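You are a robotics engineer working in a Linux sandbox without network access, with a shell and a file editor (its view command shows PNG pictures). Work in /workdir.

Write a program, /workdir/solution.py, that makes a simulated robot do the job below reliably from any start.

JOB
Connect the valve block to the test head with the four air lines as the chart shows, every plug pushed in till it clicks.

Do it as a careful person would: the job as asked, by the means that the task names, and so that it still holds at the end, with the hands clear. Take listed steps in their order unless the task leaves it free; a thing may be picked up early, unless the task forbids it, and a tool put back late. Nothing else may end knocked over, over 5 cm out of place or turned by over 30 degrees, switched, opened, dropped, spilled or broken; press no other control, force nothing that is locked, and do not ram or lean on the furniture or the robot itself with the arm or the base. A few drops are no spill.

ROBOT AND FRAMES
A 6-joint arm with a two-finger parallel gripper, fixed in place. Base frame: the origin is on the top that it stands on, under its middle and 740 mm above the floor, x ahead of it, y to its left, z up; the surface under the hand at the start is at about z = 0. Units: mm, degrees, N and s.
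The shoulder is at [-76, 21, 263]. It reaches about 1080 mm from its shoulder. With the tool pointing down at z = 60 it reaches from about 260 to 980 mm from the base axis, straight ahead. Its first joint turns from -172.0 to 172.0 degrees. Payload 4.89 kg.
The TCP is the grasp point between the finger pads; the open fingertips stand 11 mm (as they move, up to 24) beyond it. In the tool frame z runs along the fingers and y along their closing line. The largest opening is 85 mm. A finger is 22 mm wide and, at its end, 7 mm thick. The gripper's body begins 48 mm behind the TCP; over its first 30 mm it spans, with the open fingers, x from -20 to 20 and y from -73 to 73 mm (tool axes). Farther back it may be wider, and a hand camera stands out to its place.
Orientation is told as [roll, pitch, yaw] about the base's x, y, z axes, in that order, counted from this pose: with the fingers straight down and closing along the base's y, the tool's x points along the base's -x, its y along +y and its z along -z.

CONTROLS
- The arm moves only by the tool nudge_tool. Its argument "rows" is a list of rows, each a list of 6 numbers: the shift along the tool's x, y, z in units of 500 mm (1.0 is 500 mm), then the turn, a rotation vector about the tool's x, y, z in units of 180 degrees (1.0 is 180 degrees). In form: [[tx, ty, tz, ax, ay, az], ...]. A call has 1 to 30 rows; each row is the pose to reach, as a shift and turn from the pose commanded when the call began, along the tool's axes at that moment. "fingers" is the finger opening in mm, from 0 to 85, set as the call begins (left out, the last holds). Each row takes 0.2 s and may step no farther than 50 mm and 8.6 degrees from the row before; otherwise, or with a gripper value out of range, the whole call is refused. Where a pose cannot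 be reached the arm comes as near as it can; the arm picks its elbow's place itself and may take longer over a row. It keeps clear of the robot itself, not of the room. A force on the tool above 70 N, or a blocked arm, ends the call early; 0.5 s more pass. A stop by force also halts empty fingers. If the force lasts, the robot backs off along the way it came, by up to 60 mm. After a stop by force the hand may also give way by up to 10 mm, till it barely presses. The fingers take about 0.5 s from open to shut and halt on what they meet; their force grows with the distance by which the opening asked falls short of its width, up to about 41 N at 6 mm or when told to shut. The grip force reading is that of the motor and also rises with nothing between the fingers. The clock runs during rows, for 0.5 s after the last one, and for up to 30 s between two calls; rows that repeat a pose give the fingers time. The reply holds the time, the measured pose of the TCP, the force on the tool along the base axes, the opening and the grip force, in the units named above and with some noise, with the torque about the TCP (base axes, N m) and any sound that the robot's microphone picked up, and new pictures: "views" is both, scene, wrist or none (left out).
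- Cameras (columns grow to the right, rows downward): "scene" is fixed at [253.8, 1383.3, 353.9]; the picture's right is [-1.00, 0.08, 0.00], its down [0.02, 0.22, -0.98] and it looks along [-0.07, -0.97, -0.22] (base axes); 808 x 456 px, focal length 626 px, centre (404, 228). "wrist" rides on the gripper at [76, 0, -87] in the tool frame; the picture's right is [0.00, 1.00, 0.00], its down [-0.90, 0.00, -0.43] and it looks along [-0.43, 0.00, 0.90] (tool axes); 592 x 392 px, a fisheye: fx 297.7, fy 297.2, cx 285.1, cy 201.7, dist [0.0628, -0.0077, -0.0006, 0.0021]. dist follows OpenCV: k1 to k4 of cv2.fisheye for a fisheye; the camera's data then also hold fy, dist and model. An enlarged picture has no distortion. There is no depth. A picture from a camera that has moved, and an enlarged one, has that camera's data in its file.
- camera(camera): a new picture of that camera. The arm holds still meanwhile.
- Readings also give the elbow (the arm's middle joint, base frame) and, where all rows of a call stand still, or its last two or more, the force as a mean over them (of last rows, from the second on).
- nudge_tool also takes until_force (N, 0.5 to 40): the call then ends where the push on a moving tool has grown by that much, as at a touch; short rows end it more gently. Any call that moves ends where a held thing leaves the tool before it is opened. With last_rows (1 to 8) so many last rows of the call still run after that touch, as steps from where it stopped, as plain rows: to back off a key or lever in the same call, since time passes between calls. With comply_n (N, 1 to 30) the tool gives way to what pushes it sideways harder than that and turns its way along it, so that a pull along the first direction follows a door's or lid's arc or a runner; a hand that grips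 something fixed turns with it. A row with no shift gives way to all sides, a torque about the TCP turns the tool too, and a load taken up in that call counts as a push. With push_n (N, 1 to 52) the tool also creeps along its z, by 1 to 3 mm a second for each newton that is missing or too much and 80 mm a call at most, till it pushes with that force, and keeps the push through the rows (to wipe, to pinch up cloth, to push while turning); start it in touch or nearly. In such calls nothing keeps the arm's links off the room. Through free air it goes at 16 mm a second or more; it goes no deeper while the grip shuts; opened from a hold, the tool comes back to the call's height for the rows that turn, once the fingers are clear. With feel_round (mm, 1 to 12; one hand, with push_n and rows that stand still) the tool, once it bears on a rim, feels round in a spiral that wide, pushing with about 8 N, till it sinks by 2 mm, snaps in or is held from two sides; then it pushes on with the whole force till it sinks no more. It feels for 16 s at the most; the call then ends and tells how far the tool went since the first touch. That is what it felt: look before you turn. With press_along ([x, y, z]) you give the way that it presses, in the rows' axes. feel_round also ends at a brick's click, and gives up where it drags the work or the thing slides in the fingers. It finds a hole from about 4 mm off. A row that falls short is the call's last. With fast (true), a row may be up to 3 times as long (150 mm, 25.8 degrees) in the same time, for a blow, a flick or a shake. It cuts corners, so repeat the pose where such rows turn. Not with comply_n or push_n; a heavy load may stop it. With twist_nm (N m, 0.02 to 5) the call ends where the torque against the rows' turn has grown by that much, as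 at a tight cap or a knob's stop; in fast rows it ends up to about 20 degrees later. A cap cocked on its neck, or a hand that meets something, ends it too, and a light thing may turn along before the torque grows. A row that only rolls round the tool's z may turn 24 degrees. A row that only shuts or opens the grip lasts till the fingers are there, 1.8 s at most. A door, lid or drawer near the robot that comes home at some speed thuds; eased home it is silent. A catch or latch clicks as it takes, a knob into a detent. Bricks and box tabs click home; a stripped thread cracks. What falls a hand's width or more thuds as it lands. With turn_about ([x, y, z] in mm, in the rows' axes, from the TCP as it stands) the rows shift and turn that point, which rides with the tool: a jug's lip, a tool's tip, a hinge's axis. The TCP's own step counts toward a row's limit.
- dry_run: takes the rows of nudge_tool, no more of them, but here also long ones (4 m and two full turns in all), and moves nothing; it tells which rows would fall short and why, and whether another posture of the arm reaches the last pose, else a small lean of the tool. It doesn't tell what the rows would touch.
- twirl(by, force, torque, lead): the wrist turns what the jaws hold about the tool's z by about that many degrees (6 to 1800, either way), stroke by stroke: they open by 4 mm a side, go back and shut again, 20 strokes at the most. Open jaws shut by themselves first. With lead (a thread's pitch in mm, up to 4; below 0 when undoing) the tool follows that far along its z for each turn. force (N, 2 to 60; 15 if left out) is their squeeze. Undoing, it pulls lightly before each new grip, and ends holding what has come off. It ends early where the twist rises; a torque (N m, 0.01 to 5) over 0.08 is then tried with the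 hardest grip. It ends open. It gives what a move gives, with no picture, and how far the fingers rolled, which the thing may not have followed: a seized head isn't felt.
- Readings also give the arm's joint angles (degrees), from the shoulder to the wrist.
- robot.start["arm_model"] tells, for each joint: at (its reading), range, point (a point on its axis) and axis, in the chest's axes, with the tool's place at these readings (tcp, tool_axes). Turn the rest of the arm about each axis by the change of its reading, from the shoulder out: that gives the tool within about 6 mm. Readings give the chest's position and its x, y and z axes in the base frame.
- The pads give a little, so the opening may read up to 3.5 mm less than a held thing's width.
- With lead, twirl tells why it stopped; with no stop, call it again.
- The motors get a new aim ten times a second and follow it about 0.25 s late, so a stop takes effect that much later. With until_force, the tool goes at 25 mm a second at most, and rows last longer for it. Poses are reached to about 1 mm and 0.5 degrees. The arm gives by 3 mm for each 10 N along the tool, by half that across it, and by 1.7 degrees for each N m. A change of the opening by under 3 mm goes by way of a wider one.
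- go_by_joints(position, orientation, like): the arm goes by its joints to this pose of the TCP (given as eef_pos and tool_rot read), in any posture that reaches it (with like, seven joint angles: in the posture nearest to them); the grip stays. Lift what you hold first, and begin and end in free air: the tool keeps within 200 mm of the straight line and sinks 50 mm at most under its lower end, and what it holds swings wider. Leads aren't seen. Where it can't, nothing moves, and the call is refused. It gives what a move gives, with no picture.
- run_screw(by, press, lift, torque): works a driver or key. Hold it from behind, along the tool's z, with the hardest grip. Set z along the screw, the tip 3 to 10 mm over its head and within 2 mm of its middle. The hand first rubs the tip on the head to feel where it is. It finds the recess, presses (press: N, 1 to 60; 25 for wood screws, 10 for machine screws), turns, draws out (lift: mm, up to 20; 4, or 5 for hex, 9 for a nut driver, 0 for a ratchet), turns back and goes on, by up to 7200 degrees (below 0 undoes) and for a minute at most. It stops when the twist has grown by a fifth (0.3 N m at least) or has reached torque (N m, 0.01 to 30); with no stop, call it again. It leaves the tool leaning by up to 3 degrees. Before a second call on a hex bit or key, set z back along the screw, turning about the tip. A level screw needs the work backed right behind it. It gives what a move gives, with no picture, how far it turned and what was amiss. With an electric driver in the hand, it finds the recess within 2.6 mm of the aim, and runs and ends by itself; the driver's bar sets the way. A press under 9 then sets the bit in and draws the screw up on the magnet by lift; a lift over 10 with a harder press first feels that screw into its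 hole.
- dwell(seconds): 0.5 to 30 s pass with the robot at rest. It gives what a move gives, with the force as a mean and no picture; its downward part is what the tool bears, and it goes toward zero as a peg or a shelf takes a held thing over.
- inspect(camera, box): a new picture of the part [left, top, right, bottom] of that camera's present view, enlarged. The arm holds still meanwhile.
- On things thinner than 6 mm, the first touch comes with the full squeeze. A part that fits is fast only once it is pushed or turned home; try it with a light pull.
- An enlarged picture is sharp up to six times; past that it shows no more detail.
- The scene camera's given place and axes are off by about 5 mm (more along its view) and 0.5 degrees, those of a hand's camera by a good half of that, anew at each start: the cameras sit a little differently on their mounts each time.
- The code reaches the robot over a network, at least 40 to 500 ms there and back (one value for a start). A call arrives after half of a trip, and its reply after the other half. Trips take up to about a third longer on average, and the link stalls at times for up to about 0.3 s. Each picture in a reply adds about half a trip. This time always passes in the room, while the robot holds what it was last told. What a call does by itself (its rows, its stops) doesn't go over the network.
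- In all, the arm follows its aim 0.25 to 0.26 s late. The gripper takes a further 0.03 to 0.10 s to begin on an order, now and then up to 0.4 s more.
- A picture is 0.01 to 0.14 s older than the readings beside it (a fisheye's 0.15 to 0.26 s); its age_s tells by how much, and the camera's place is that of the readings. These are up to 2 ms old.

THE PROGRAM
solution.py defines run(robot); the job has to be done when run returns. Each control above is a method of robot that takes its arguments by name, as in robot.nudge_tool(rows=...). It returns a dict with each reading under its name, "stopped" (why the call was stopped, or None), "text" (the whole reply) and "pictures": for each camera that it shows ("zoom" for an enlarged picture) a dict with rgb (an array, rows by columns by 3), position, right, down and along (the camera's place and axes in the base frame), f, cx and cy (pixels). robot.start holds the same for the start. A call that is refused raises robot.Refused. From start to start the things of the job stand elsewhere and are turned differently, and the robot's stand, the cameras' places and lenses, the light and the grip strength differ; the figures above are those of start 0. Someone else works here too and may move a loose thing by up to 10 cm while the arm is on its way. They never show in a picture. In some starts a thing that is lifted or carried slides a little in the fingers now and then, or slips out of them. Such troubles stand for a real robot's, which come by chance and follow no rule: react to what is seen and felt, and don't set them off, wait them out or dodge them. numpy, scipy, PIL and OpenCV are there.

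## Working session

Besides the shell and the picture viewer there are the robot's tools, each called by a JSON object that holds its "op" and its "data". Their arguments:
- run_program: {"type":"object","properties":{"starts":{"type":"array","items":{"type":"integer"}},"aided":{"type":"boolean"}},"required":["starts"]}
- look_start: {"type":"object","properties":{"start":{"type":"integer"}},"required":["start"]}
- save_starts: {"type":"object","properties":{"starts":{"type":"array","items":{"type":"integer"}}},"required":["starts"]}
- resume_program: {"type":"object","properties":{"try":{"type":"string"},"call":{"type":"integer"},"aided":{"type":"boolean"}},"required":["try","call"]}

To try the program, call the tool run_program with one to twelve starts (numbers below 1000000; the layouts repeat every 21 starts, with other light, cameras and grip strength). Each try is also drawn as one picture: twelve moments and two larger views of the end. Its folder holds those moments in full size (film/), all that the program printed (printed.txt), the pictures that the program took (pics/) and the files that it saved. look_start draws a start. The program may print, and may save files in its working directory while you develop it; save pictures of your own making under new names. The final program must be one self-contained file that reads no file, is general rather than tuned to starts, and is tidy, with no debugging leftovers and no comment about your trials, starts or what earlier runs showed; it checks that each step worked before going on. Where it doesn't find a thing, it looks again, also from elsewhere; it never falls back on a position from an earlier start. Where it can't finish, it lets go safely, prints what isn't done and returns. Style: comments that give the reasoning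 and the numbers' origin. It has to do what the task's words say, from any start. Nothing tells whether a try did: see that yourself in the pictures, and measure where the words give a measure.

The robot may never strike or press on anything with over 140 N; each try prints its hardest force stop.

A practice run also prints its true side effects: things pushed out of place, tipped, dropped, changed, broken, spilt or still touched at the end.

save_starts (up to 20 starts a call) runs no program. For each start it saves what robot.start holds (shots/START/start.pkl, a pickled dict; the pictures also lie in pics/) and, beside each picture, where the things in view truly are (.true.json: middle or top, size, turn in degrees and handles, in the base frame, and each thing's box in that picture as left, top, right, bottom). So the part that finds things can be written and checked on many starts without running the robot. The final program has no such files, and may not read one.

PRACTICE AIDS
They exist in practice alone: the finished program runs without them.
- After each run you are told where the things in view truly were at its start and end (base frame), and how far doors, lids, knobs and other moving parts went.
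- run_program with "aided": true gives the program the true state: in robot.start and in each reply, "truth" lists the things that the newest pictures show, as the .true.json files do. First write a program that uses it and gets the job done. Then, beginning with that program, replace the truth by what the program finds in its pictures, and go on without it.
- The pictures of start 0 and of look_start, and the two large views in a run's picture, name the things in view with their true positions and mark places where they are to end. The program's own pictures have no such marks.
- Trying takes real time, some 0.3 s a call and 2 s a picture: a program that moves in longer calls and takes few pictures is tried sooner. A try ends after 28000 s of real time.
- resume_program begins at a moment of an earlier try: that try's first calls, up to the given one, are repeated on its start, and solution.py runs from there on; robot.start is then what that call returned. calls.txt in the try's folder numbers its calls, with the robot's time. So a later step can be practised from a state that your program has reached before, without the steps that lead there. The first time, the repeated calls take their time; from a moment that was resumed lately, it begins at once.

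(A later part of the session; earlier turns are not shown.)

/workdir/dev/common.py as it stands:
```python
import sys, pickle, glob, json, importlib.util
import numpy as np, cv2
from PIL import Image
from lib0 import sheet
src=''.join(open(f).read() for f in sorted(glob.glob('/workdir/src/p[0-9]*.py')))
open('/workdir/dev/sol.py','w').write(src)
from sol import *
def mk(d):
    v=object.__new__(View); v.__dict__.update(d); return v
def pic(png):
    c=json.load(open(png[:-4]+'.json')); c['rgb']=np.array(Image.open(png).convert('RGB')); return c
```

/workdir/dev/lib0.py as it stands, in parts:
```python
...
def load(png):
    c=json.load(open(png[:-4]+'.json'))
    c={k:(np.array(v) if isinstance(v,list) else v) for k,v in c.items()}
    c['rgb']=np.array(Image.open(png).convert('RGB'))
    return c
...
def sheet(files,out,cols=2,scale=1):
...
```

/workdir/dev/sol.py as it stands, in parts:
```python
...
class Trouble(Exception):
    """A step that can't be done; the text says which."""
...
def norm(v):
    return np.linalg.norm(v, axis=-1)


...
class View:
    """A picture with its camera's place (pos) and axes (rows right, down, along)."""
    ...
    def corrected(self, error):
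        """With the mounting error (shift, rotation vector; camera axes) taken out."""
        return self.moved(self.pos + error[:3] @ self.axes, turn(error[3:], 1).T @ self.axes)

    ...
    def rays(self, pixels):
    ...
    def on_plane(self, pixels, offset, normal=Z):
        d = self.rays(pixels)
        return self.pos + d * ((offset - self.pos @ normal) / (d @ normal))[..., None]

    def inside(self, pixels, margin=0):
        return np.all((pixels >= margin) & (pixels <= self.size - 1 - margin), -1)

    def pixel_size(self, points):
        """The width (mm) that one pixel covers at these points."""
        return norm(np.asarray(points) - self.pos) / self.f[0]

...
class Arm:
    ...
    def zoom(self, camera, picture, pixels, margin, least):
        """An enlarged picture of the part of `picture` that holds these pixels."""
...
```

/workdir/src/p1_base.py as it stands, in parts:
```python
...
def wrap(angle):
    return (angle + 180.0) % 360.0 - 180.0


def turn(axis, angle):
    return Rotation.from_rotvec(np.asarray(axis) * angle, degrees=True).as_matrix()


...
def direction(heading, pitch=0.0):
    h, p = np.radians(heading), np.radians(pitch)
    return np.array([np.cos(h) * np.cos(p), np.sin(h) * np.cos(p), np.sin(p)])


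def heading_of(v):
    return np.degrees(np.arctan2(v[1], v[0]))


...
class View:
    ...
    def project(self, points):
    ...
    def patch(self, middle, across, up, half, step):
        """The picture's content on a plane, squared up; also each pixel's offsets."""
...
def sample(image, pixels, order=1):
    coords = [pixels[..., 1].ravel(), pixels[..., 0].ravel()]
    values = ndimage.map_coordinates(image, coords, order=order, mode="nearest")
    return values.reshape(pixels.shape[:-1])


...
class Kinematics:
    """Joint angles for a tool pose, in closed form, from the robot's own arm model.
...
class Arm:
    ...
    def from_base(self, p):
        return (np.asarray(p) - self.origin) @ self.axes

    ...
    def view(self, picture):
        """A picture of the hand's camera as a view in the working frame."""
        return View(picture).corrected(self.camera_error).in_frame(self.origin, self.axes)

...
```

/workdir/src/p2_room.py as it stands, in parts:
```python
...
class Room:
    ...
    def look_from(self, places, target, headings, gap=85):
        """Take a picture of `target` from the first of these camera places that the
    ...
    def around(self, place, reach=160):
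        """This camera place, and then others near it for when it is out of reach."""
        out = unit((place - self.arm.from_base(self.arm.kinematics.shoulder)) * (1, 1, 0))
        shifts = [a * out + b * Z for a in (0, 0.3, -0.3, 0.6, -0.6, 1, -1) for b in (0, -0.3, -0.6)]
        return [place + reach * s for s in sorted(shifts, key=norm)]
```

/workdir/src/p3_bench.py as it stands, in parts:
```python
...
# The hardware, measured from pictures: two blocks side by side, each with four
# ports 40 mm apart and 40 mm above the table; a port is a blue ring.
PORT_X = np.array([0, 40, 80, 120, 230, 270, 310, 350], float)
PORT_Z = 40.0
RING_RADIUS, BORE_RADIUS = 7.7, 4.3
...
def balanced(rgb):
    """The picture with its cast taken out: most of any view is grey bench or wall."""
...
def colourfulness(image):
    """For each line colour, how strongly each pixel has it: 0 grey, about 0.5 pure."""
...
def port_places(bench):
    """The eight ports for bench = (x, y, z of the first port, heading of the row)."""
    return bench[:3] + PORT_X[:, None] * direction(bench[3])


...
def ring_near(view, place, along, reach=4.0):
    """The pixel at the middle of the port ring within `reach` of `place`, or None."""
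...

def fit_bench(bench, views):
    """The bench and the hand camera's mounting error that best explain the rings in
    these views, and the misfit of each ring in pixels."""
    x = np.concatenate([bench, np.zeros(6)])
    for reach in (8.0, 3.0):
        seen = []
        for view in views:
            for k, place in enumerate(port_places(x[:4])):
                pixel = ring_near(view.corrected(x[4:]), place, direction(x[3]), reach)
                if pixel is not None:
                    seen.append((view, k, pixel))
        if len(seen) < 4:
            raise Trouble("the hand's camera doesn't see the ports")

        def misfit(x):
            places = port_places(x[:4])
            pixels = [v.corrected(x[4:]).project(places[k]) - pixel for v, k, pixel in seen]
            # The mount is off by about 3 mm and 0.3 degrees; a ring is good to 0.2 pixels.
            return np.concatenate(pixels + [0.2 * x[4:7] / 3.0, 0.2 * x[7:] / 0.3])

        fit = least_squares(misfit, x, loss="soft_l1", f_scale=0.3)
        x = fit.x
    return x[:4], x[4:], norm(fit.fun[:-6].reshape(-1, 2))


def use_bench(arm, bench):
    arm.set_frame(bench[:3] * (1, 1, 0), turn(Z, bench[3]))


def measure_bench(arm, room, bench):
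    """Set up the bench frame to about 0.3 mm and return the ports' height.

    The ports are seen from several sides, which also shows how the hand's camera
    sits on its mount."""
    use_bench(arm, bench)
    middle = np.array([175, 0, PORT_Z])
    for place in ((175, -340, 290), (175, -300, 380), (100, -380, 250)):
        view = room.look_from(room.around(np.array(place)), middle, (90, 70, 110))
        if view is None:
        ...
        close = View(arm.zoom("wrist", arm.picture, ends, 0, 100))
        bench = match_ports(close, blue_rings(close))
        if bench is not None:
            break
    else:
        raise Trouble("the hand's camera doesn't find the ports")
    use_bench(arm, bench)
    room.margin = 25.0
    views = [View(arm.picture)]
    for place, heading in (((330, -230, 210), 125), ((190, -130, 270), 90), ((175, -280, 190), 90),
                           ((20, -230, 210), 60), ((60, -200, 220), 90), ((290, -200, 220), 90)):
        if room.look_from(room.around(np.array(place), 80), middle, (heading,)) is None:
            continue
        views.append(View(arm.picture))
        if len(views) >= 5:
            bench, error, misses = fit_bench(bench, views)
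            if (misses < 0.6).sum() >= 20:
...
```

{"op": "run_program", "data": {"starts": [12,13,14,15,16,18,19,20], "aided": true}}

```text
start 12: the program ran to its end; ended at 30 s after 27 calls; force stops 0; side effects: none; picture: runs/013_start12/film.png
truly, at the start (base frame, mm): blue air line middle [533.0, 379.0, 7.0]; blue air plug middle [795.0, 454.0, 7.0], turned 115.0 degrees; blue air plug middle [261.0, 342.0, 7.0], turned -84.0 degrees; yellow air line middle [502.0, 342.0, 5.0]; yellow air plug middle [776.0, 361.0, 7.0], turned -93.0 degrees; yellow air plug middle [246.0, 257.0, 7.0], turned 133.0 degrees; green air line middle [376.0, 307.0, 4.0]; green air plug middle [652.0, 304.0, 7.0], turned 80.0 degrees; green air plug middle [99.0, 311.0, 7.0], turned 87.0 degrees; red air line middle [436.0, 382.0, 7.0]; red air plug middle [711.0, 374.0, 7.0], turned -93.0 degrees; red air plug middle [162.0, 416.0, 7.0], turned 81.0 degrees
truly, at the end (base frame, mm): blue air line middle [533.0, 379.0, 7.0]; blue air plug middle [795.0, 454.0, 7.0], turned 115.0 degrees; blue air plug middle [261.0, 342.0, 7.0], turned -84.0 degrees; yellow air line middle [502.0, 342.0, 5.0]; yellow air plug middle [776.0, 361.0, 7.0], turned -93.0 degrees; yellow air plug middle [246.0, 257.0, 7.0], turned 133.0 degrees; green air line middle [376.0, 307.0, 4.0]; green air plug middle [652.0, 304.0, 7.0], turned 80.0 degrees; green air plug middle [99.0, 311.0, 7.0], turned 87.0 degrees; red air line middle [436.0, 382.0, 7.0]; red air plug middle [711.0, 374.0, 7.0], turned -93.0 degrees; red air plug middle [162.0, 416.0, 7.0], turned 81.0 degrees
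bench [574.1 235.2   0. ] -179.9 40.89 [ 0.32  0.15 -4.3  -0.06 -0.07 -0.26] 13.3
(-40, -250, 380) (array([ -38., -252.,  385.]), array([90.,  1., -0.])) None 24.6 0.05
(150, -20, 400) (array([155., -20., 400.]), array([ 90., -26.,   0.])) None 27.1 0.07
(340, -250, 380) (array([ 338., -252.,  385.]), array([90.,  1.,  0.])) None 29.7 0.08

start 13: the program ran to its end; ended at 31 s after 27 calls; force stops 0; side effects: none; picture: runs/013_start13/film.png
truly, at the start (base frame, mm): blue air line middle [621.0, 353.0, 4.0]; blue air plug middle [896.0, 371.0, 7.0], turned 91.0 degrees; blue air plug middle [345.0, 335.0, 7.0], turned 92.0 degrees; yellow air line middle [410.0, 396.0, 4.0]; yellow air plug middle [686.0, 412.0, 7.0], turned -79.0 degrees; yellow air plug middle [134.0, 381.0, 7.0], turned 91.0 degrees; green air line middle [523.0, 312.0, 4.0]; green air plug middle [799.0, 329.0, 7.0], turned 85.0 degrees; green air plug middle [247.0, 296.0, 7.0], turned 90.0 degrees; red air line middle [579.0, 429.0, 4.0]; red air plug middle [855.0, 446.0, 7.0], turned 91.0 degrees; red air plug middle [303.0, 412.0, 7.0], turned -86.0 degrees
truly, at the end (base frame, mm): blue air line middle [621.0, 353.0, 4.0]; blue air plug middle [896.0, 371.0, 7.0], turned 91.0 degrees; blue air plug middle [345.0, 335.0, 7.0], turned 92.0 degrees; yellow air line middle [410.0, 396.0, 4.0]; yellow air plug middle [686.0, 412.0, 7.0], turned -79.0 degrees; yellow air plug middle [134.0, 381.0, 7.0], turned 91.0 degrees; green air line middle [523.0, 312.0, 4.0]; green air plug middle [799.0, 329.0, 7.0], turned 85.0 degrees; green air plug middle [247.0, 296.0, 7.0], turned 90.0 degrees; red air line middle [579.0, 429.0, 4.0]; red air plug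 middle [855.0, 446.0, 7.0], turned 91.0 degrees; red air plug middle [303.0, 412.0, 7.0], turned -86.0 degrees
bench [674.4 234.9   0. ] 179.76 41.14 [-1.8   0.5  -0.36 -0.12 -0.3   0.1 ] 14.0
(-40, -250, 380) (array([ -37., -251.,  381.]), array([90.,  2.,  0.])) None 25.9 0.05
(150, -20, 400) (array([152., -22., 401.]), array([ 90., -26.,  -0.])) None 28.5 0.07
(340, -250, 380) (array([ 343., -250.,  381.]), array([90.,  1.,  0.])) None 31.1 0.08

start 14: the program ran to its end; ended at 44 s after 39 calls; force stops 0; side effects: none; picture: runs/013_start14/film.png
truly, at the start (base frame, mm): blue air line middle [315.0, -526.0, 4.0]; blue air plug middle [270.0, -799.0, 7.0], turned 173.0 degrees; blue air plug middle [395.0, -263.0, 7.0], turned 155.0 degrees; yellow air line middle [494.0, -396.0, 4.0]; yellow air plug middle [495.0, -672.0, 7.0], turned -172.0 degrees; yellow air plug middle [494.0, -119.0, 7.0], turned -2.0 degrees; green air line middle [370.0, -526.0, 5.0]; green air plug middle [388.0, -802.0, 7.0], turned -179.0 degrees; green air plug middle [314.0, -258.0, 8.0], turned 36.0 degrees; red air line middle [439.0, -491.0, 4.0]; red air plug middle [448.0, -767.0, 7.0], turned -1.0 degrees; red air plug middle [430.0, -214.0, 7.0], turned -177.0 degrees
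truly, at the end (base frame, mm): blue air line middle [315.0, -526.0, 4.0]; blue air plug middle [270.0, -799.0, 7.0], turned 173.0 degrees; blue air plug middle [395.0, -263.0, 7.0], turned 155.0 degrees; yellow air line middle [494.0, -396.0, 4.0]; yellow air plug middle [495.0, -672.0, 7.0], turned -172.0 degrees; yellow air plug middle [494.0, -119.0, 7.0], turned -2.0 degrees; green air line middle [370.0, -526.0, 5.0]; green air plug middle [388.0, -802.0, 7.0], turned -179.0 degrees; green air plug middle [314.0, -258.0, 8.0], turned 36.0 degrees; red air line middle [439.0, -491.0, 4.0]; red air plug middle [448.0, -767.0, 7.0], turned -1.0 degrees; red air plug middle [430.0, -214.0, 7.0], turned -177.0 degrees
bench [ 285.8 -626.5    0. ] 90.09 40.93 [ 0.8  -0.8   2.43 -0.19  0.02 -0.25] 23.5
(-40, -250, 380) (array([ -43., -250.,  379.]), array([90.,  2., -0.])) None 37.9 0.08
(150, -20, 400) (array([148., -21., 396.]), array([ 90., -26.,   0.])) None 41.0 0.08
(340, -250, 380) (array([ 339., -249.,  376.]), array([90.,  2.,  0.])) None 44.1 0.07

start 15: the program ran to its end; ended at 32 s after 32 calls; force stops 0; side effects: none; picture: runs/013_start15/film.png
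truly, at the start (base frame, mm): blue air line middle [145.0, 357.0, 4.0]; blue air plug middle [338.0, 556.0, 7.0], turned 133.0 degrees; blue air plug middle [-47.0, 159.0, 7.0], turned 134.0 degrees; yellow air line middle [56.0, 520.0, 4.0]; yellow air plug middle [245.0, 722.0, 7.0], turned -36.0 degrees; yellow air plug middle [-134.0, 319.0, 7.0], turned 135.0 degrees; green air line middle [167.0, 442.0, 4.0]; green air plug middle [370.0, 630.0, 7.0], turned 125.0 degrees; green air plug middle [-36.0, 254.0, 7.0], turned 130.0 degrees; red air line middle [87.0, 494.0, 4.0]; red air plug middle [277.0, 695.0, 7.0], turned 134.0 degrees; red air plug middle [-104.0, 294.0, 7.0], turned -43.0 degrees; air line chart middle [596.0, 477.0, 133.0], turned -109.0 degrees
truly, at the end (base frame, mm): blue air line middle [145.0, 357.0, 4.0]; blue air plug middle [338.0, 556.0, 7.0], turned 133.0 degrees; blue air plug middle [-47.0, 159.0, 7.0], turned 134.0 degrees; yellow air line middle [56.0, 520.0, 4.0]; yellow air plug middle [245.0, 722.0, 7.0], turned -36.0 degrees; yellow air plug middle [-134.0, 319.0, 7.0], turned 135.0 degrees; green air line middle [167.0, 442.0, 4.0]; green air plug middle [370.0, 630.0, 7.0], turned 125.0 degrees; green air plug middle [-36.0, 254.0, 7.0], turned 130.0 degrees; red air line middle [87.0, 494.0, 4.0]; red air plug middle [277.0, 695.0, 7.0], turned 134.0 degrees; red air plug middle [-104.0, 294.0, 7.0], turned -43.0 degrees
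bench [275.3 465.7   0. ] -134.94 40.59 [-3.25  2.16 -2.07  0.25  0.48  0.08] 13.1
(-40, -250, 380) (array([ -38., -249.,  381.]), array([90.,  2.,  0.])) None 24.6 0.06
(150, -20, 400) (array([154., -20., 402.]), array([ 90., -25.,   0.])) None 27.2 0.07
(340, -250, 380) (array([ 342., -244.,  383.]), array([90.,  1., -0.])) None 31.5 0.35

start 16: the program ran to its end; ended at 35 s after 27 calls; force stops 0; side effects: none; picture: runs/013_start16/film.png
truly, at the start (base frame, mm): blue air line middle [451.0, -563.0, 4.0]; blue air plug middle [402.0, -834.0, 7.0], turned -19.0 degrees; blue air plug middle [518.0, -295.0, 7.0], turned -21.0 degrees; yellow air line middle [421.0, -414.0, 4.0]; yellow air plug middle [407.0, -691.0, 7.0], turned -6.0 degrees; yellow air plug middle [434.0, -138.0, 7.0], turned -7.0 degrees; green air line middle [312.0, -610.0, 4.0]; green air plug middle [273.0, -883.0, 7.0], turned -17.0 degrees; green air plug middle [352.0, -336.0, 7.0], turned -11.0 degrees; red air line middle [480.0, -537.0, 8.0]; red air plug middle [507.0, -813.0, 7.0], turned 3.0 degrees; red air plug middle [441.0, -263.0, 7.0], turned -175.0 degrees
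truly, at the end (base frame, mm): blue air line middle [451.0, -563.0, 4.0]; blue air plug middle [402.0, -834.0, 7.0], turned -19.0 degrees; blue air plug middle [518.0, -295.0, 7.0], turned -21.0 degrees; yellow air line middle [421.0, -414.0, 4.0]; yellow air plug middle [407.0, -691.0, 7.0], turned -6.0 degrees; yellow air plug middle [434.0, -138.0, 7.0], turned -7.0 degrees; green air line middle [312.0, -610.0, 4.0]; green air plug middle [273.0, -883.0, 7.0], turned -17.0 degrees; green air plug middle [352.0, -336.0, 7.0], turned -11.0 degrees; red air line middle [480.0, -537.0, 8.0]; red air plug middle [507.0, -813.0, 7.0], turned 3.0 degrees; red air plug middle [441.0, -263.0, 7.0], turned -175.0 degrees
bench [ 285.4 -673.9    0. ] 90.06 41.44 [-0.97 -1.76  1.77  0.17  0.38 -0.18] 16.7
(-40, -250, 380) (array([ -40., -251.,  378.]), array([90.,  1., -0.])) None 28.8 0.1
(150, -20, 400) (array([151., -23., 399.]), array([ 90., -26.,   0.])) None 32.3 0.11
(340, -250, 380) (array([ 341., -253.,  378.]), array([90.,  1., -0.])) None 35.0 0.09

start 18: the program ran to its end; ended at 30 s after 27 calls; force stops 0; side effects: none; picture: runs/013_start18/film.png
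truly, at the start (base frame, mm): blue air line middle [450.0, 235.0, 4.0]; blue air plug middle [722.0, 192.0, 7.0], turned 83.0 degrees; blue air plug middle [178.0, 280.0, 7.0], turned 84.0 degrees; yellow air line middle [579.0, 257.0, 10.0]; yellow air plug middle [847.0, 327.0, 7.0], turned -79.0 degrees; yellow air plug middle [309.0, 204.0, 7.0], turned 97.0 degrees; green air line middle [581.0, 290.0, 4.0]; green air plug middle [850.0, 237.0, 7.0], turned 84.0 degrees; green air plug middle [314.0, 360.0, 7.0], turned 74.0 degrees; red air line middle [405.0, 329.0, 6.0]; red air plug middle [675.0, 274.0, 7.0], turned -106.0 degrees; red air plug middle [133.0, 380.0, 8.0], turned 96.0 degrees
truly, at the end (base frame, mm): blue air line middle [450.0, 235.0, 4.0]; blue air plug middle [722.0, 192.0, 7.0], turned 83.0 degrees; blue air plug middle [178.0, 280.0, 7.0], turned 84.0 degrees; yellow air line middle [579.0, 257.0, 10.0]; yellow air plug middle [847.0, 327.0, 7.0], turned -79.0 degrees; yellow air plug middle [309.0, 204.0, 7.0], turned 97.0 degrees; green air line middle [581.0, 290.0, 4.0]; green air plug middle [850.0, 237.0, 7.0], turned 84.0 degrees; green air plug middle [314.0, 360.0, 7.0], turned 74.0 degrees; red air line middle [405.0, 329.0, 6.0]; red air plug middle [675.0, 274.0, 7.0], turned -106.0 degrees; red air plug middle [133.0, 380.0, 8.0], turned 96.0 degrees
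bench [624.7 185.5   0. ] -180.0 41.55 [ 3.75  0.74 -0.48  0.12  0.6   0.13] 13.6
(-40, -250, 380) (array([ -40., -248.,  382.]), array([90.,  1., -0.])) None 25.0 0.06
(150, -20, 400) (array([148., -22., 400.]), array([ 90., -26.,   0.])) None 27.6 0.07
(340, -250, 380) (array([ 339., -248.,  379.]), array([90.,  2.,  0.])) None 30.2 0.06

start 19: the program ran to its end; ended at 44 s after 39 calls; force stops 0; side effects: none; picture: runs/013_start19/film.png
truly, at the start (base frame, mm): blue air line middle [429.0, -480.0, 4.0]; blue air plug middle [455.0, -755.0, 7.0], turned 1.0 degrees; blue air plug middle [376.0, -211.0, 7.0], turned 16.0 degrees; yellow air line middle [331.0, -383.0, 31.0]; yellow air plug middle [208.0, -580.0, 129.0], turned -64.0 degrees; yellow air plug middle [355.0, -122.0, 7.0], turned -178.0 degrees; green air line middle [363.0, -469.0, 7.0]; green air plug middle [408.0, -742.0, 7.0], turned 8.0 degrees; green air plug middle [325.0, -195.0, 7.0], turned -175.0 degrees; red air line middle [452.0, -356.0, 4.0]; red air plug middle [507.0, -626.0, 7.0], turned 10.0 degrees; red air plug middle [391.0, -87.0, 7.0], turned 0.0 degrees
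truly, at the end (base frame, mm): blue air line middle [429.0, -480.0, 4.0]; blue air plug middle [455.0, -755.0, 7.0], turned 1.0 degrees; blue air plug middle [376.0, -211.0, 7.0], turned 16.0 degrees; yellow air line middle [331.0, -383.0, 31.0]; yellow air plug middle [208.0, -580.0, 129.0], turned -64.0 degrees; yellow air plug middle [355.0, -122.0, 7.0], turned -178.0 degrees; green air line middle [363.0, -469.0, 7.0]; green air plug middle [408.0, -742.0, 7.0], turned 8.0 degrees; green air plug middle [325.0, -195.0, 7.0], turned -175.0 degrees; red air line middle [452.0, -356.0, 4.0]; red air plug middle [507.0, -626.0, 7.0], turned 10.0 degrees; red air plug middle [391.0, -87.0, 7.0], turned 0.0 degrees
bench [ 283.2 -576.4    0. ] 90.08 42.1 [ 1.54  1.54 -3.25  0.09 -0.35 -0.33] 23.7
(-40, -250, 380) (array([ -42., -248.,  384.]), array([90.,  1.,  0.])) None 37.9 0.07
(150, -20, 400) (array([147., -18., 402.]), array([ 90., -26.,   0.])) None 40.9 0.08
(340, -250, 380) (array([ 339., -246.,  384.]), array([90.,  1.,  0.])) None 43.9 0.06

start 20: the program ran to its end; ended at 38 s after 27 calls; force stops 0; side effects: none; picture: runs/013_start20/film.png
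truly, at the start (base frame, mm): blue air line middle [598.0, 191.0, 6.0]; blue air plug middle [868.0, 247.0, 8.0], turned 115.0 degrees; blue air plug middle [326.0, 144.0, 8.0], turned -97.0 degrees; yellow air line middle [589.0, 351.0, 4.0]; yellow air plug middle [865.0, 364.0, 7.0], turned -80.0 degrees; yellow air plug middle [313.0, 338.0, 7.0], turned 91.0 degrees; green air line middle [590.0, 219.0, 5.0]; green air plug middle [859.0, 175.0, 7.0], turned -107.0 degrees; green air plug middle [328.0, 176.0, 7.0], turned 115.0 degrees; red air line middle [516.0, 203.0, 5.0]; red air plug middle [786.0, 147.0, 7.0], turned 80.0 degrees; red air plug middle [245.0, 244.0, 7.0], turned -94.0 degrees
truly, at the end (base frame, mm): blue air line middle [598.0, 191.0, 6.0]; blue air plug middle [868.0, 247.0, 8.0], turned 115.0 degrees; blue air plug middle [326.0, 144.0, 8.0], turned -97.0 degrees; yellow air line middle [589.0, 351.0, 4.0]; yellow air plug middle [865.0, 364.0, 7.0], turned -80.0 degrees; yellow air plug middle [313.0, 338.0, 7.0], turned 91.0 degrees; green air line middle [590.0, 219.0, 5.0]; green air plug middle [859.0, 175.0, 7.0], turned -107.0 degrees; green air plug middle [328.0, 176.0, 7.0], turned 115.0 degrees; red air line middle [516.0, 203.0, 5.0]; red air plug middle [786.0, 147.0, 7.0], turned 80.0 degrees; red air plug middle [245.0, 244.0, 7.0], turned -94.0 degrees
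bench [725.3 134.5   0. ] 179.95 40.99 [-1.84  0.4   7.82  0.2   0.24  0.12] 16.7
(-40, -250, 380) (array([ -37., -244.,  370.]), array([90.,  2.,  0.])) None 31.3 0.08
(150, -20, 400) (array([149., -20., 393.]), array([ 90., -26.,   0.])) None 34.5 0.08
(340, -250, 380) (array([ 340., -245.,  375.]), array([90.,  2.,  0.])) None 37.6 0.09
```

```bash
cd /workdir; cat >> dev/common.py <<'E'
def survey(s):
    d=pickle.load(open(sorted(glob.glob(f'/workdir/runs/01[123]_start{s}/survey.pkl'))[-1],'rb'))
    d['views']=[mk(v) for v in d['views']]; d['labels']=[(mk(a),mk(b)) for a,b in d['labels']]
    d['chart']=mk(d['chart']); d['chartzoom']=mk(d['chartzoom'])
    class R: start=dict(d['start'],pictures={'wrist':{'position':None}})
    arm=object.__new__(Arm); arm.kinematics=Kinematics(d['start']); arm.origin=d['origin']; arm.axes=d['axes']; arm.camera_place=np.array([76,0,-87.]); d['arm']=arm
    T={}
    for t in d['truth']:
        if 'plug' in t['name']: T[(t['name'].split()[0],tuple(t['centre']))]=arm.from_base(t['centre'])
    d['plugs']=[(k[0],p) for k,p in T.items()]
    return d
E
cat > dev/m1.py <<'E'
from common import *
ims=[]
for s in (0,7,14,19):
    d=survey(s); ims+=[d['chart'].rgb,d['chartzoom'].rgb,d['labels'][0][1].rgb]
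print([i.shape for i in ims])
sheet([cv2.resize(i,None,fx=min(1,392/i.shape[0]),fy=min(1,392/i.shape[0])) for i in ims],'dev/a.png',3,.8)
E
python3 dev/m1.py
```

```text
[(392, 592, 3), (592, 592, 3), (592, 592, 3), (392, 592, 3), (592, 592, 3), (592, 592, 3), (392, 592, 3), (592, 592, 3), (592, 592, 3), (392, 592, 3), (592, 592, 3), (592, 592, 3)]
```

View /workdir/dev/a.png

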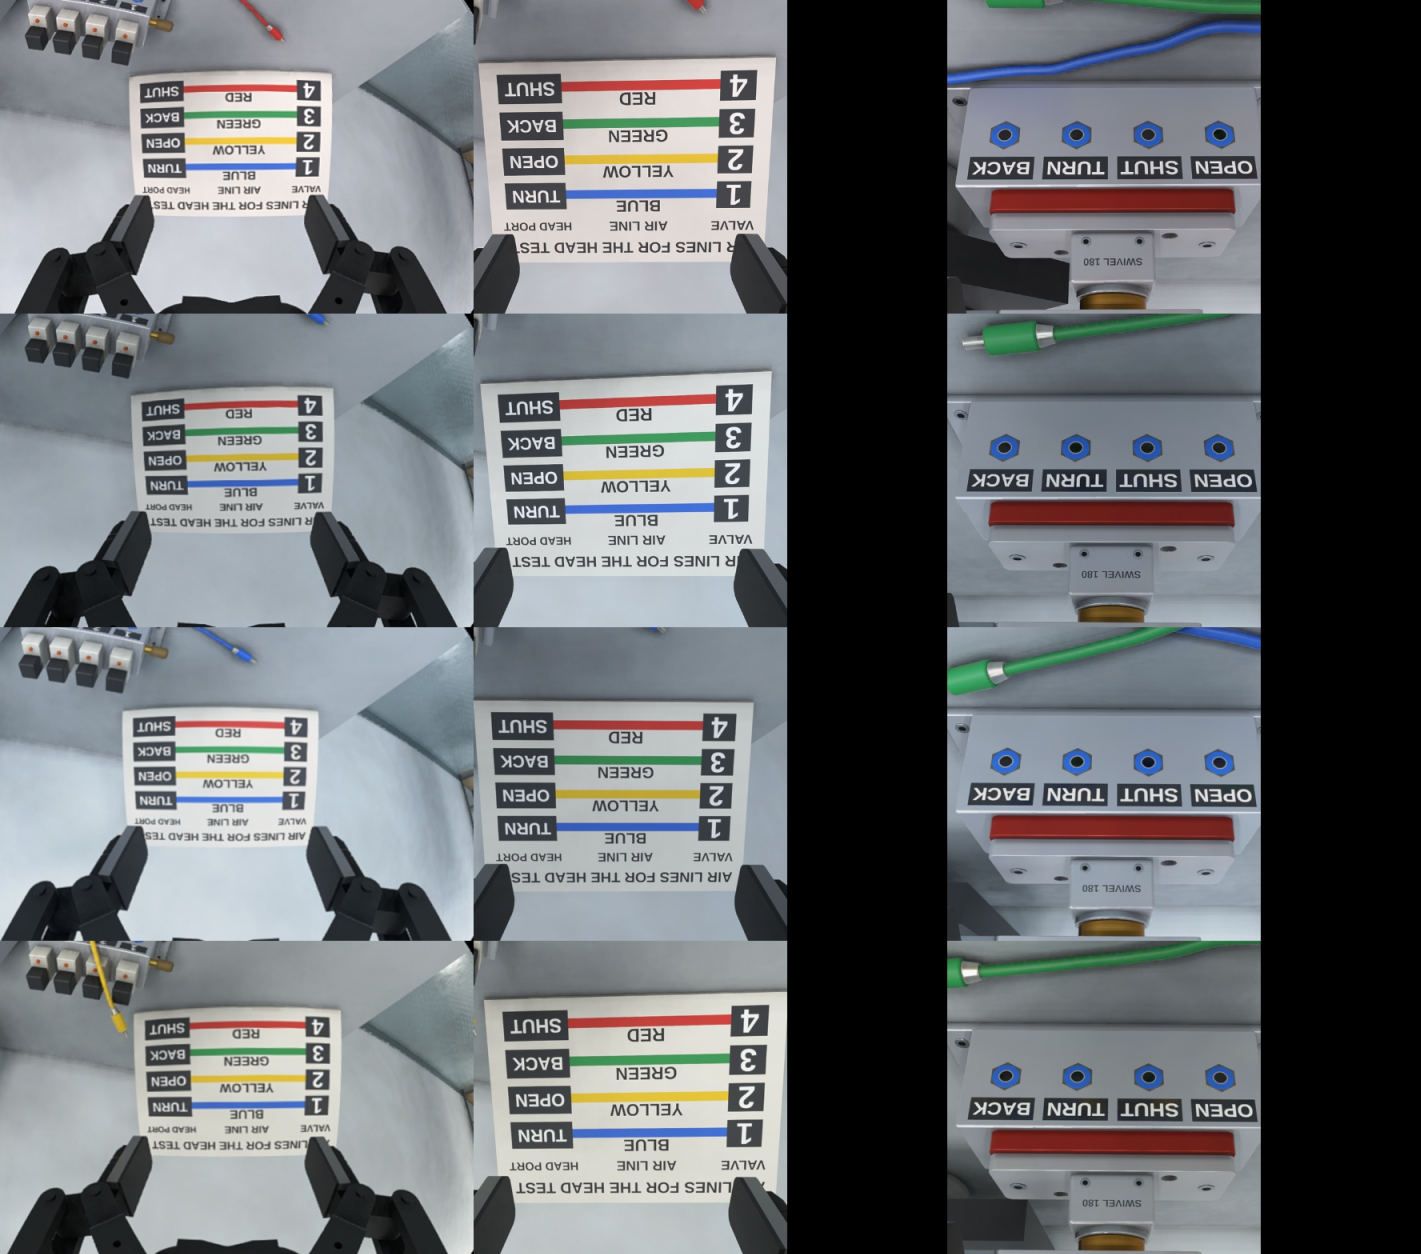

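```bash
cd /workdir; cat > src/p4_chart.py <<'E'


# ---------------------------------------------------------------- the chart

def bars_in(view):
    """For each colour the ends (left, right as seen upright) of its bar on the chart:
    a straight band with a dark box at either end."""
    image = balanced(view.rgb)
    grey, bars = image.mean(2), {}
    for colour, strength in colourfulness(image).items():
        labels, _ = ndimage.label(strength > 0.17)
        for k, box in enumerate(ndimage.find_objects(labels)):
            pixels = np.argwhere(labels[box] == k + 1)[:, ::-1] + (box[1].start, box[0].start)
            if len(pixels) < 150:
                continue
            middle = pixels.mean(0)
            variance, axes = np.linalg.eigh(np.cov((pixels - middle).T))
            width, length = np.sqrt(12 * variance)
            along = axes[:, 1] * np.sign(axes[:, 1] @ view.axes[:2] @ np.cross(view.axes[2], Z))
            ends = middle + 0.5 * length * np.array([-along, along])
            beyond = middle + 0.52 * length * np.array([-along, along])
            side = np.array([-along[1], along[0]]) * 1.1 * width
            paper = sample(grey, middle + 0.4 * length * along + np.array([side, -side])).min()
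            filled = len(pixels) / (width * length)
            if 8 < length / width < 30 and filled > 0.85 and sample(grey, beyond).max() < 0.65 * paper:
                bars[colour] = ends
    return bars
E
cat > dev/m1.py <<'E'
from common import *
for s in range(21):
    d=survey(s); b=bars_in(d['chartzoom']); print(s,list(b),len(bars_in(d['chart'])))
for s,mid,h in((11,(790,-5,133),-147),(15,(596,477,133),-109)):
    d=survey(s); a=d['arm']; m=a.from_base(mid); h=wrap(h-heading_of(a.axes[:,0])); print(m,h)
    v=d['chartzoom']; b=bars_in(v)
    px=np.array([b[c] for c in ('blue','yellow','green','red')])
    def pts(x):
        A=turn(Z,x[2]); up=direction(90,x[3])
        return np.array([x[0],x[1],0])+np.array([[(x[4]-k*x[5])*up+sg*x[6]*X/2 for sg in (-1,1)] for k in range(4)])@A.T
    v2=d['views'][0]; b2=None
    r=least_squares(lambda x:np.append((v.project(pts(x))-px).ravel(),0),[-230,130,28,65,200,50,230]); print(r.x.round(1),np.abs(r.fun).max())
    x=r.x; A=turn(Z,x[2]); up=A@direction(90,x[3])
    im,_,_=v.patch(np.array([x[0],x[1],0])+up*140,A[:,0],up,(260,170),.7); im=im.clip(0,255).astype(np.uint8).copy()
    for k in range(-250,260,50):
        cv2.line(im,(int((k+260)/.7),0),(int((k+260)/.7),700),(255,0,255),1); cv2.putText(im,str(k),(int((k+260)/.7),12),0,.4,(0,0,255))
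    for k in range(0,310,50):
        cv2.line(im,(0,int((310-k)/.7)),(800,int((310-k)/.7)),(255,0,255),1); cv2.putText(im,str(k),(0,int((310-k)/.7)),0,.4,(0,0,255))
ims=[im]
for (w,z),x0 in zip(d['labels'],(290,60)):
    im,_,_=z.patch(np.array([x0,0,55.]),X,Z,(90,30),.25); im=im.clip(0,255).astype(np.uint8).copy()
    for k in range(30,86,10): cv2.line(im,(0,int((85-k)*4)),(30,int((85-k)*4)),(255,0,255),1); cv2.putText(im,str(k),(0,int((85-k)*4)),0,.4,(0,0,255))
    ims.append(im)
sheet([ims[0],np.vstack(ims[1:])],'dev/a.png',2)
E
python3 dev/m1.py
```

```text
0 ['red', 'yellow', 'green', 'blue'] 4
1 ['red', 'yellow', 'green', 'blue'] 4
2 ['red', 'yellow', 'green', 'blue'] 4
3 ['red', 'yellow', 'green', 'blue'] 4
4 ['red', 'yellow', 'green', 'blue'] 4
5 ['red', 'yellow', 'green', 'blue'] 4
6 ['red', 'yellow', 'green', 'blue'] 4
7 ['red', 'yellow', 'green', 'blue'] 4
8 ['red', 'yellow', 'green', 'blue'] 4
9 ['red', 'yellow', 'green', 'blue'] 4
10 ['red', 'yellow', 'green', 'blue'] 4
11 ['red', 'yellow', 'green', 'blue'] 4
12 ['red', 'yellow', 'green', 'blue'] 4
13 ['red', 'yellow', 'green', 'blue'] 4
14 ['red', 'yellow', 'green', 'blue'] 4
15 ['red', 'yellow', 'green', 'blue'] 4
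16 ['red', 'yellow', 'green', 'blue'] 4
17 ['red', 'yellow', 'green', 'blue'] 4
18 ['red', 'yellow', 'green', 'blue'] 4
19 ['red', 'yellow', 'green', 'blue'] 4
20 ['red', 'yellow', 'green', 'blue'] 4
[-214.16391533  239.96711163  133.        ] 32.96367157996994
[-2884.5  5882.8    33.1    61.1 -1857.8   653.2  2841. ] 0.4938765064610493
[-234.53246796  219.01479141  133.        ] 25.943052868225436
[-209.1  121.    26.3   61.6  198.4   52.1  226.9] 1.019816057799261
```

View /workdir/dev/a.png

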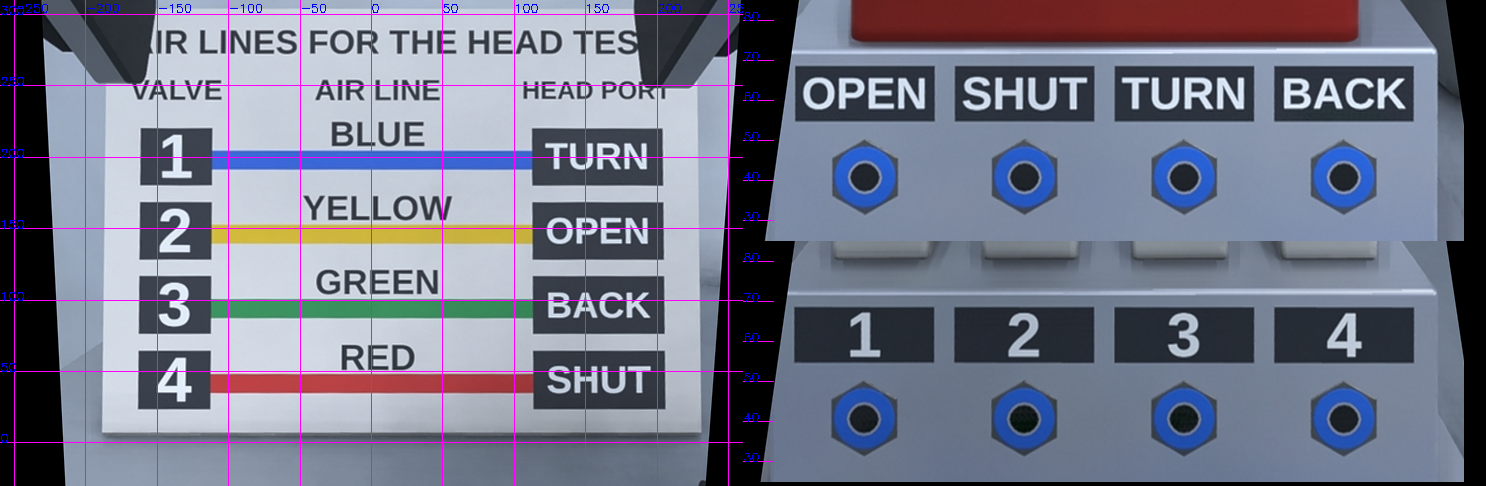

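```bash
cd /workdir; cat >> src/p4_chart.py <<'E'


# The chart's print, measured from pictures: bars 226 mm long and 52 mm apart on a
# board that leans back to 62 degrees, a number left of each bar and a word right of it.
BAR_LENGTH, ROW_PITCH, LOWEST_ROW, CHART_SLOPE = 226.0, 52.0, 36.0, 62.0
CHART_BOX = np.array([[-195, 237, -15, 305, -220, 0]], float)
LABEL_Z = 62.0  # of the labels over the ports


def place_chart(view, bars):
    """The chart's origin and axes (right, up, out) and its colours from the bottom up;
    None if the bars don't make a chart."""
    order = sorted(bars, key=lambda colour: view.rays(bars[colour].mean(0))[2])
    seen = np.array([bars[colour] for colour in order])
    model = np.array([[(side * BAR_LENGTH / 2, LOWEST_ROW + row * ROW_PITCH, 0) for side in (-1, 1)]
                      for row in range(4)])

    def frame(x):
        return np.array([x[0], x[1], 0]), turn(Z, x[2]) @ turn(X, x[3])

    def misfit(x):
        origin, axes = frame(x)
        return np.append(view.project(origin + model @ axes.T) - seen, x[3] - CHART_SLOPE)

    left, right = view.on_plane(seen[0], 35.0)
    fit = least_squares(misfit, [*(left + right)[:2] / 2, heading_of(right - left), CHART_SLOPE])
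    origin, axes = frame(fit.x)
    return (origin, axes, order) if np.abs(fit.fun[:-1]).max() * view.pixel_size(origin) < 6 else None


def likeness(chart_view, middle, axes, half_width, label_views, port):
    """How well the print at `middle` on the chart matches the label over this port."""
    best = -1.0
    place = np.array([PORT_X[port], 0, LABEL_Z])
    for view in label_views:
        if view.inside(view.project(place), 25):
            label = view.patch(place, X, Z, (18.5, 8.5), 0.4)[0].min(2)
            for scale in np.arange(2.2, 3.1, 0.1):  # the chart's print is so much larger
                half = (min(half_width / scale, 16.4), 5.6)
                print_ = chart_view.patch(middle, axes[:, 0], axes[:, 1], np.multiply(half, scale), 0.4 * scale)
                best = max(best, cv2.matchTemplate(label, print_[0].min(2), cv2.TM_CCOEFF_NORMED).max())
    return best


def match_chart(view, chart, label_views):
    """For each colour its two ports (valve, head), or None if the reading is in doubt.
    The chart is compared with the blocks' own labels, which are in the same type."""
    origin, axes, order = chart
    ports = []
    for x, half_width, block in ((-137.5, 21, range(4)), (159.0, 41, range(4, 8))):
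        score = np.array([[likeness(view, origin + axes @ (x, LOWEST_ROW + row * ROW_PITCH, 0), axes,
                                    half_width, label_views, port) for port in block] for row in range(4)])
        rows, picks = linear_sum_assignment(-score)
        # A line may hang over one label; three clear matches settle the fourth.
        if np.sum((score[rows, picks] > 0.8) & (score.argmax(1) == picks)) < 3:
            return None
        ports.append([block[k] for k in picks])
    return dict(zip(order, zip(*ports)))


def read_chart(arm, room, label_views):
    """The chart stands left of the blocks and behind them; it is looked for there
    first, then farther round."""
    for place, target in (((-40, -200, 330), (-220, 160, 130)), ((-80, -240, 380), (-260, 140, 130)),
                          ((0, -240, 380), (-100, 200, 130)), ((100, -240, 400), (150, 250, 130))):
        heading = heading_of(np.subtract(target, place))
        wide = room.look_from(room.around(np.array(place)), target, (heading, heading - 15, heading + 15))
        bars = {} if wide is None else bars_in(wide)
        if len(bars) < 4:
            continue
        ends = np.concatenate(list(bars.values()))
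        view = arm.view(arm.zoom("wrist", arm.picture, ends, 0.55 * np.ptp(ends[:, 0]), 50))
        bars = bars_in(view)
        chart = place_chart(view, bars) if len(bars) == 4 else None
        wiring = None if chart is None else match_chart(view, chart, label_views)
        if wiring is not None:
            room.chart = (chart[0], chart[1], CHART_BOX)
            return wiring
    raise Trouble("the chart can't be read")
E
python3 - <<'E'
s=open('src/p3_bench.py').read()
a=s.index('def fit_bench')
b=s.index('def use_bench')
s=s[:a]+'''def fit_bench(bench, views):
    """The bench and the hand camera's mounting error that best explain the rings in
    these views, and the misfit of each ring in mm."""
    x = np.concatenate([bench, np.zeros(6)])
    for reach in (8.0, 3.0):
        seen = []
        for view in views:
            for k, place in enumerate(port_places(x[:4])):
                pixel = ring_near(view.corrected(x[4:]), place, direction(x[3]), reach)
                if pixel is not None:
                    seen.append((view, k, pixel, view.pixel_size(place)))
        if len(seen) < 4:
            raise Trouble("the hand's camera doesn't see the ports")

        def misfit(x):
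            places = port_places(x[:4])
            off = [(v.corrected(x[4:]).project(places[k]) - pixel) * size for v, k, pixel, size in seen]
            # A ring is good to 0.2 mm; the mount is off by about 3 mm and 0.3 degrees.
            return np.concatenate(off + [0.2 * x[4:7] / 3.0, 0.2 * x[7:] / 0.3, x[2:3] - PORT_Z])

        fit = least_squares(misfit, x, loss="soft_l1", f_scale=0.3)
        x = fit.x
    return x[:4], x[4:], norm(fit.fun[:-7].reshape(-1, 2))


'''+s[b:]
a=s.index('    views = [View(arm.picture)]')
s=s[:a]+'''    pictures, labels = [arm.picture], []
    for place, heading, labelled in (
            ((330, -230, 210), 125, None), ((290, -210, 180), 90, 290), ((190, -130, 270), 90, None),
            ((60, -210, 180), 90, 60), ((20, -230, 210), 60, None),
            ((230, -280, 200), 90, 290), ((120, -280, 200), 90, 60)):
        view = room.look_from(room.around(np.array(place), 80), middle, (heading, heading - 15, heading + 15))
        if view is None:
            continue
        pictures.append(arm.picture)
        if labelled is not None:
            block = view.project([(labelled - 90, 0, 25), (labelled + 90, 0, 80)])
            labels.append(arm.zoom("wrist", arm.picture, block, 0, 50))
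        if len(pictures) >= 6 and len(labels) >= 2:
            bench, error, misses = fit_bench(bench, [View(p) for p in pictures + labels])
            if (misses < 0.6).sum() >= 24:
                use_bench(arm, bench)
                arm.camera_error, room.margin = error, 15.0
                return bench[2], [arm.view(p) for p in labels]
    raise Trouble("the pictures of the ports don't agree")
'''
s=s.replace('PORT_Z = 40.0','PORT_Z = 41.0').replace('ports 40 mm apart and 40 mm above','ports 40 mm apart and 41 mm above').replace('''"""Set up the bench frame to about 0.3 mm and return the ports' height.''','''"""Set up the bench frame; return the ports' height and close views of their labels.''')
open('src/p3_bench.py','w').write(s)
E
cat > dev/m1.py <<'E'
from common import *
import sol,time
old=sol.linear_sum_assignment
def spy(m):
    r,c=old(m); s=-m; best=s[r,c].copy(); s=s.copy(); s[r,c]=-1; print('   ',best.min().round(2),s.max().round(2),end=''); return r,c
sol.linear_sum_assignment=spy
C={}
for s in range(21):
    d=survey(s); v=d['chartzoom']; t=time.time(); ch=place_chart(v,bars_in(v)); C[s]=ch
    print(s,ch[0].round(),heading_of(ch[1][:,0]).round(),match_chart(v,ch,[z for w,z in d['labels']]),round(time.time()-t,1))
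pickle.dump(C,open('dev/charts.pkl','wb'))
ims=[]
for s in (0,17,19,9): ims+=[v.rgb for v in survey(s)['views']]
sheet(ims,'dev/a.png',3,.85)
E
python3 dev/m1.py
```

```text
    0.95 0.73    0.9 0.540 [-216.  121.    0.] 27.0 {'red': (3, 5), 'green': (2, 7), 'yellow': (1, 4), 'blue': (0, 6)} 0.4
    0.96 0.75    0.91 0.571 [-217.  114.    0.] 28.0 {'red': (3, 5), 'green': (2, 7), 'yellow': (1, 4), 'blue': (0, 6)} 0.4
    0.96 0.75    0.92 0.552 [-210.  107.    0.] 24.0 {'red': (3, 5), 'green': (2, 7), 'yellow': (1, 4), 'blue': (0, 6)} 0.4
    0.96 0.76    0.92 0.563 [-213.  113.    0.] 27.0 {'red': (3, 5), 'green': (2, 7), 'yellow': (1, 4), 'blue': (0, 6)} 0.4
    0.95 0.75    0.92 0.544 [-221.  118.    0.] 29.0 {'red': (3, 5), 'green': (2, 7), 'yellow': (1, 4), 'blue': (0, 6)} 0.5
    0.98 0.77    0.92 0.595 [-204.  120.    0.] 19.0 {'red': (3, 5), 'green': (2, 7), 'yellow': (1, 4), 'blue': (0, 6)} 0.5
    0.95 0.74    0.92 0.556 [-216.  114.    0.] 28.0 {'red': (3, 5), 'green': (2, 7), 'yellow': (1, 4), 'blue': (0, 6)} 0.5
    0.94 0.74    0.91 0.557 [-214.  128.    0.] 28.0 {'red': (3, 5), 'green': (2, 7), 'yellow': (1, 4), 'blue': (0, 6)} 0.6
    0.96 0.74    0.9 0.558 [-218.  113.    0.] 28.0 {'red': (3, 5), 'green': (2, 7), 'yellow': (1, 4), 'blue': (0, 6)} 0.5
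    0.96 0.74    0.93 0.559 [-216.  129.    0.] 26.0 {'red': (3, 5), 'green': (2, 7), 'yellow': (1, 4), 'blue': (0, 6)} 0.5
    0.95 0.75    0.94 0.5510 [-217.  130.    0.] 29.0 {'red': (3, 5), 'green': (2, 7), 'yellow': (1, 4), 'blue': (0, 6)} 0.5
    0.96 0.74    0.88 0.5511 [-186.  155.    0.] 33.0 {'red': (3, 5), 'green': (2, 7), 'yellow': (1, 4), 'blue': (0, 6)} 0.5
    0.97 0.75    0.93 0.5612 [-214.  121.    0.] 28.0 {'red': (3, 5), 'green': (2, 7), 'yellow': (1, 4), 'blue': (0, 6)} 0.5
    0.93 0.71    0.87 0.5313 [-211.  149.    0.] 24.0 {'red': (3, 5), 'green': (2, 7), 'yellow': (1, 4), 'blue': (0, 6)} 0.5
    0.97 0.75    0.93 0.5614 [-214.  153.    0.] 24.0 {'red': (3, 5), 'green': (2, 7), 'yellow': (1, 4), 'blue': (0, 6)} 0.6
    0.95 0.74    0.92 0.5615 [-214.  131.    0.] 26.0 {'red': (3, 5), 'green': (2, 7), 'yellow': (1, 4), 'blue': (0, 6)} 0.5
    0.95 0.72    0.91 0.5216 [-202.  132.    0.] 18.0 {'red': (3, 5), 'green': (2, 7), 'yellow': (1, 4), 'blue': (0, 6)} 0.5
    0.84 0.71    0.8 0.5817 [-213.  139.    0.] 27.0 {'red': (3, 5), 'green': (2, 7), 'yellow': (1, 4), 'blue': (0, 6)} 0.4
    0.96 0.75    0.92 0.5518 [-209.  144.    0.] 22.0 {'red': (3, 5), 'green': (2, 7), 'yellow': (1, 4), 'blue': (0, 6)} 0.4
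    0.95 0.74    0.88 0.5619 [-221.  106.    0.] 27.0 {'red': (3, 5), 'green': (2, 7), 'yellow': (1, 4), 'blue': (0, 6)} 0.6
    0.97 0.75    0.92 0.5620 [-217.  119.    0.] 29.0 {'red': (3, 5), 'green': (2, 7), 'yellow': (1, 4), 'blue': (0, 6)} 0.4
```

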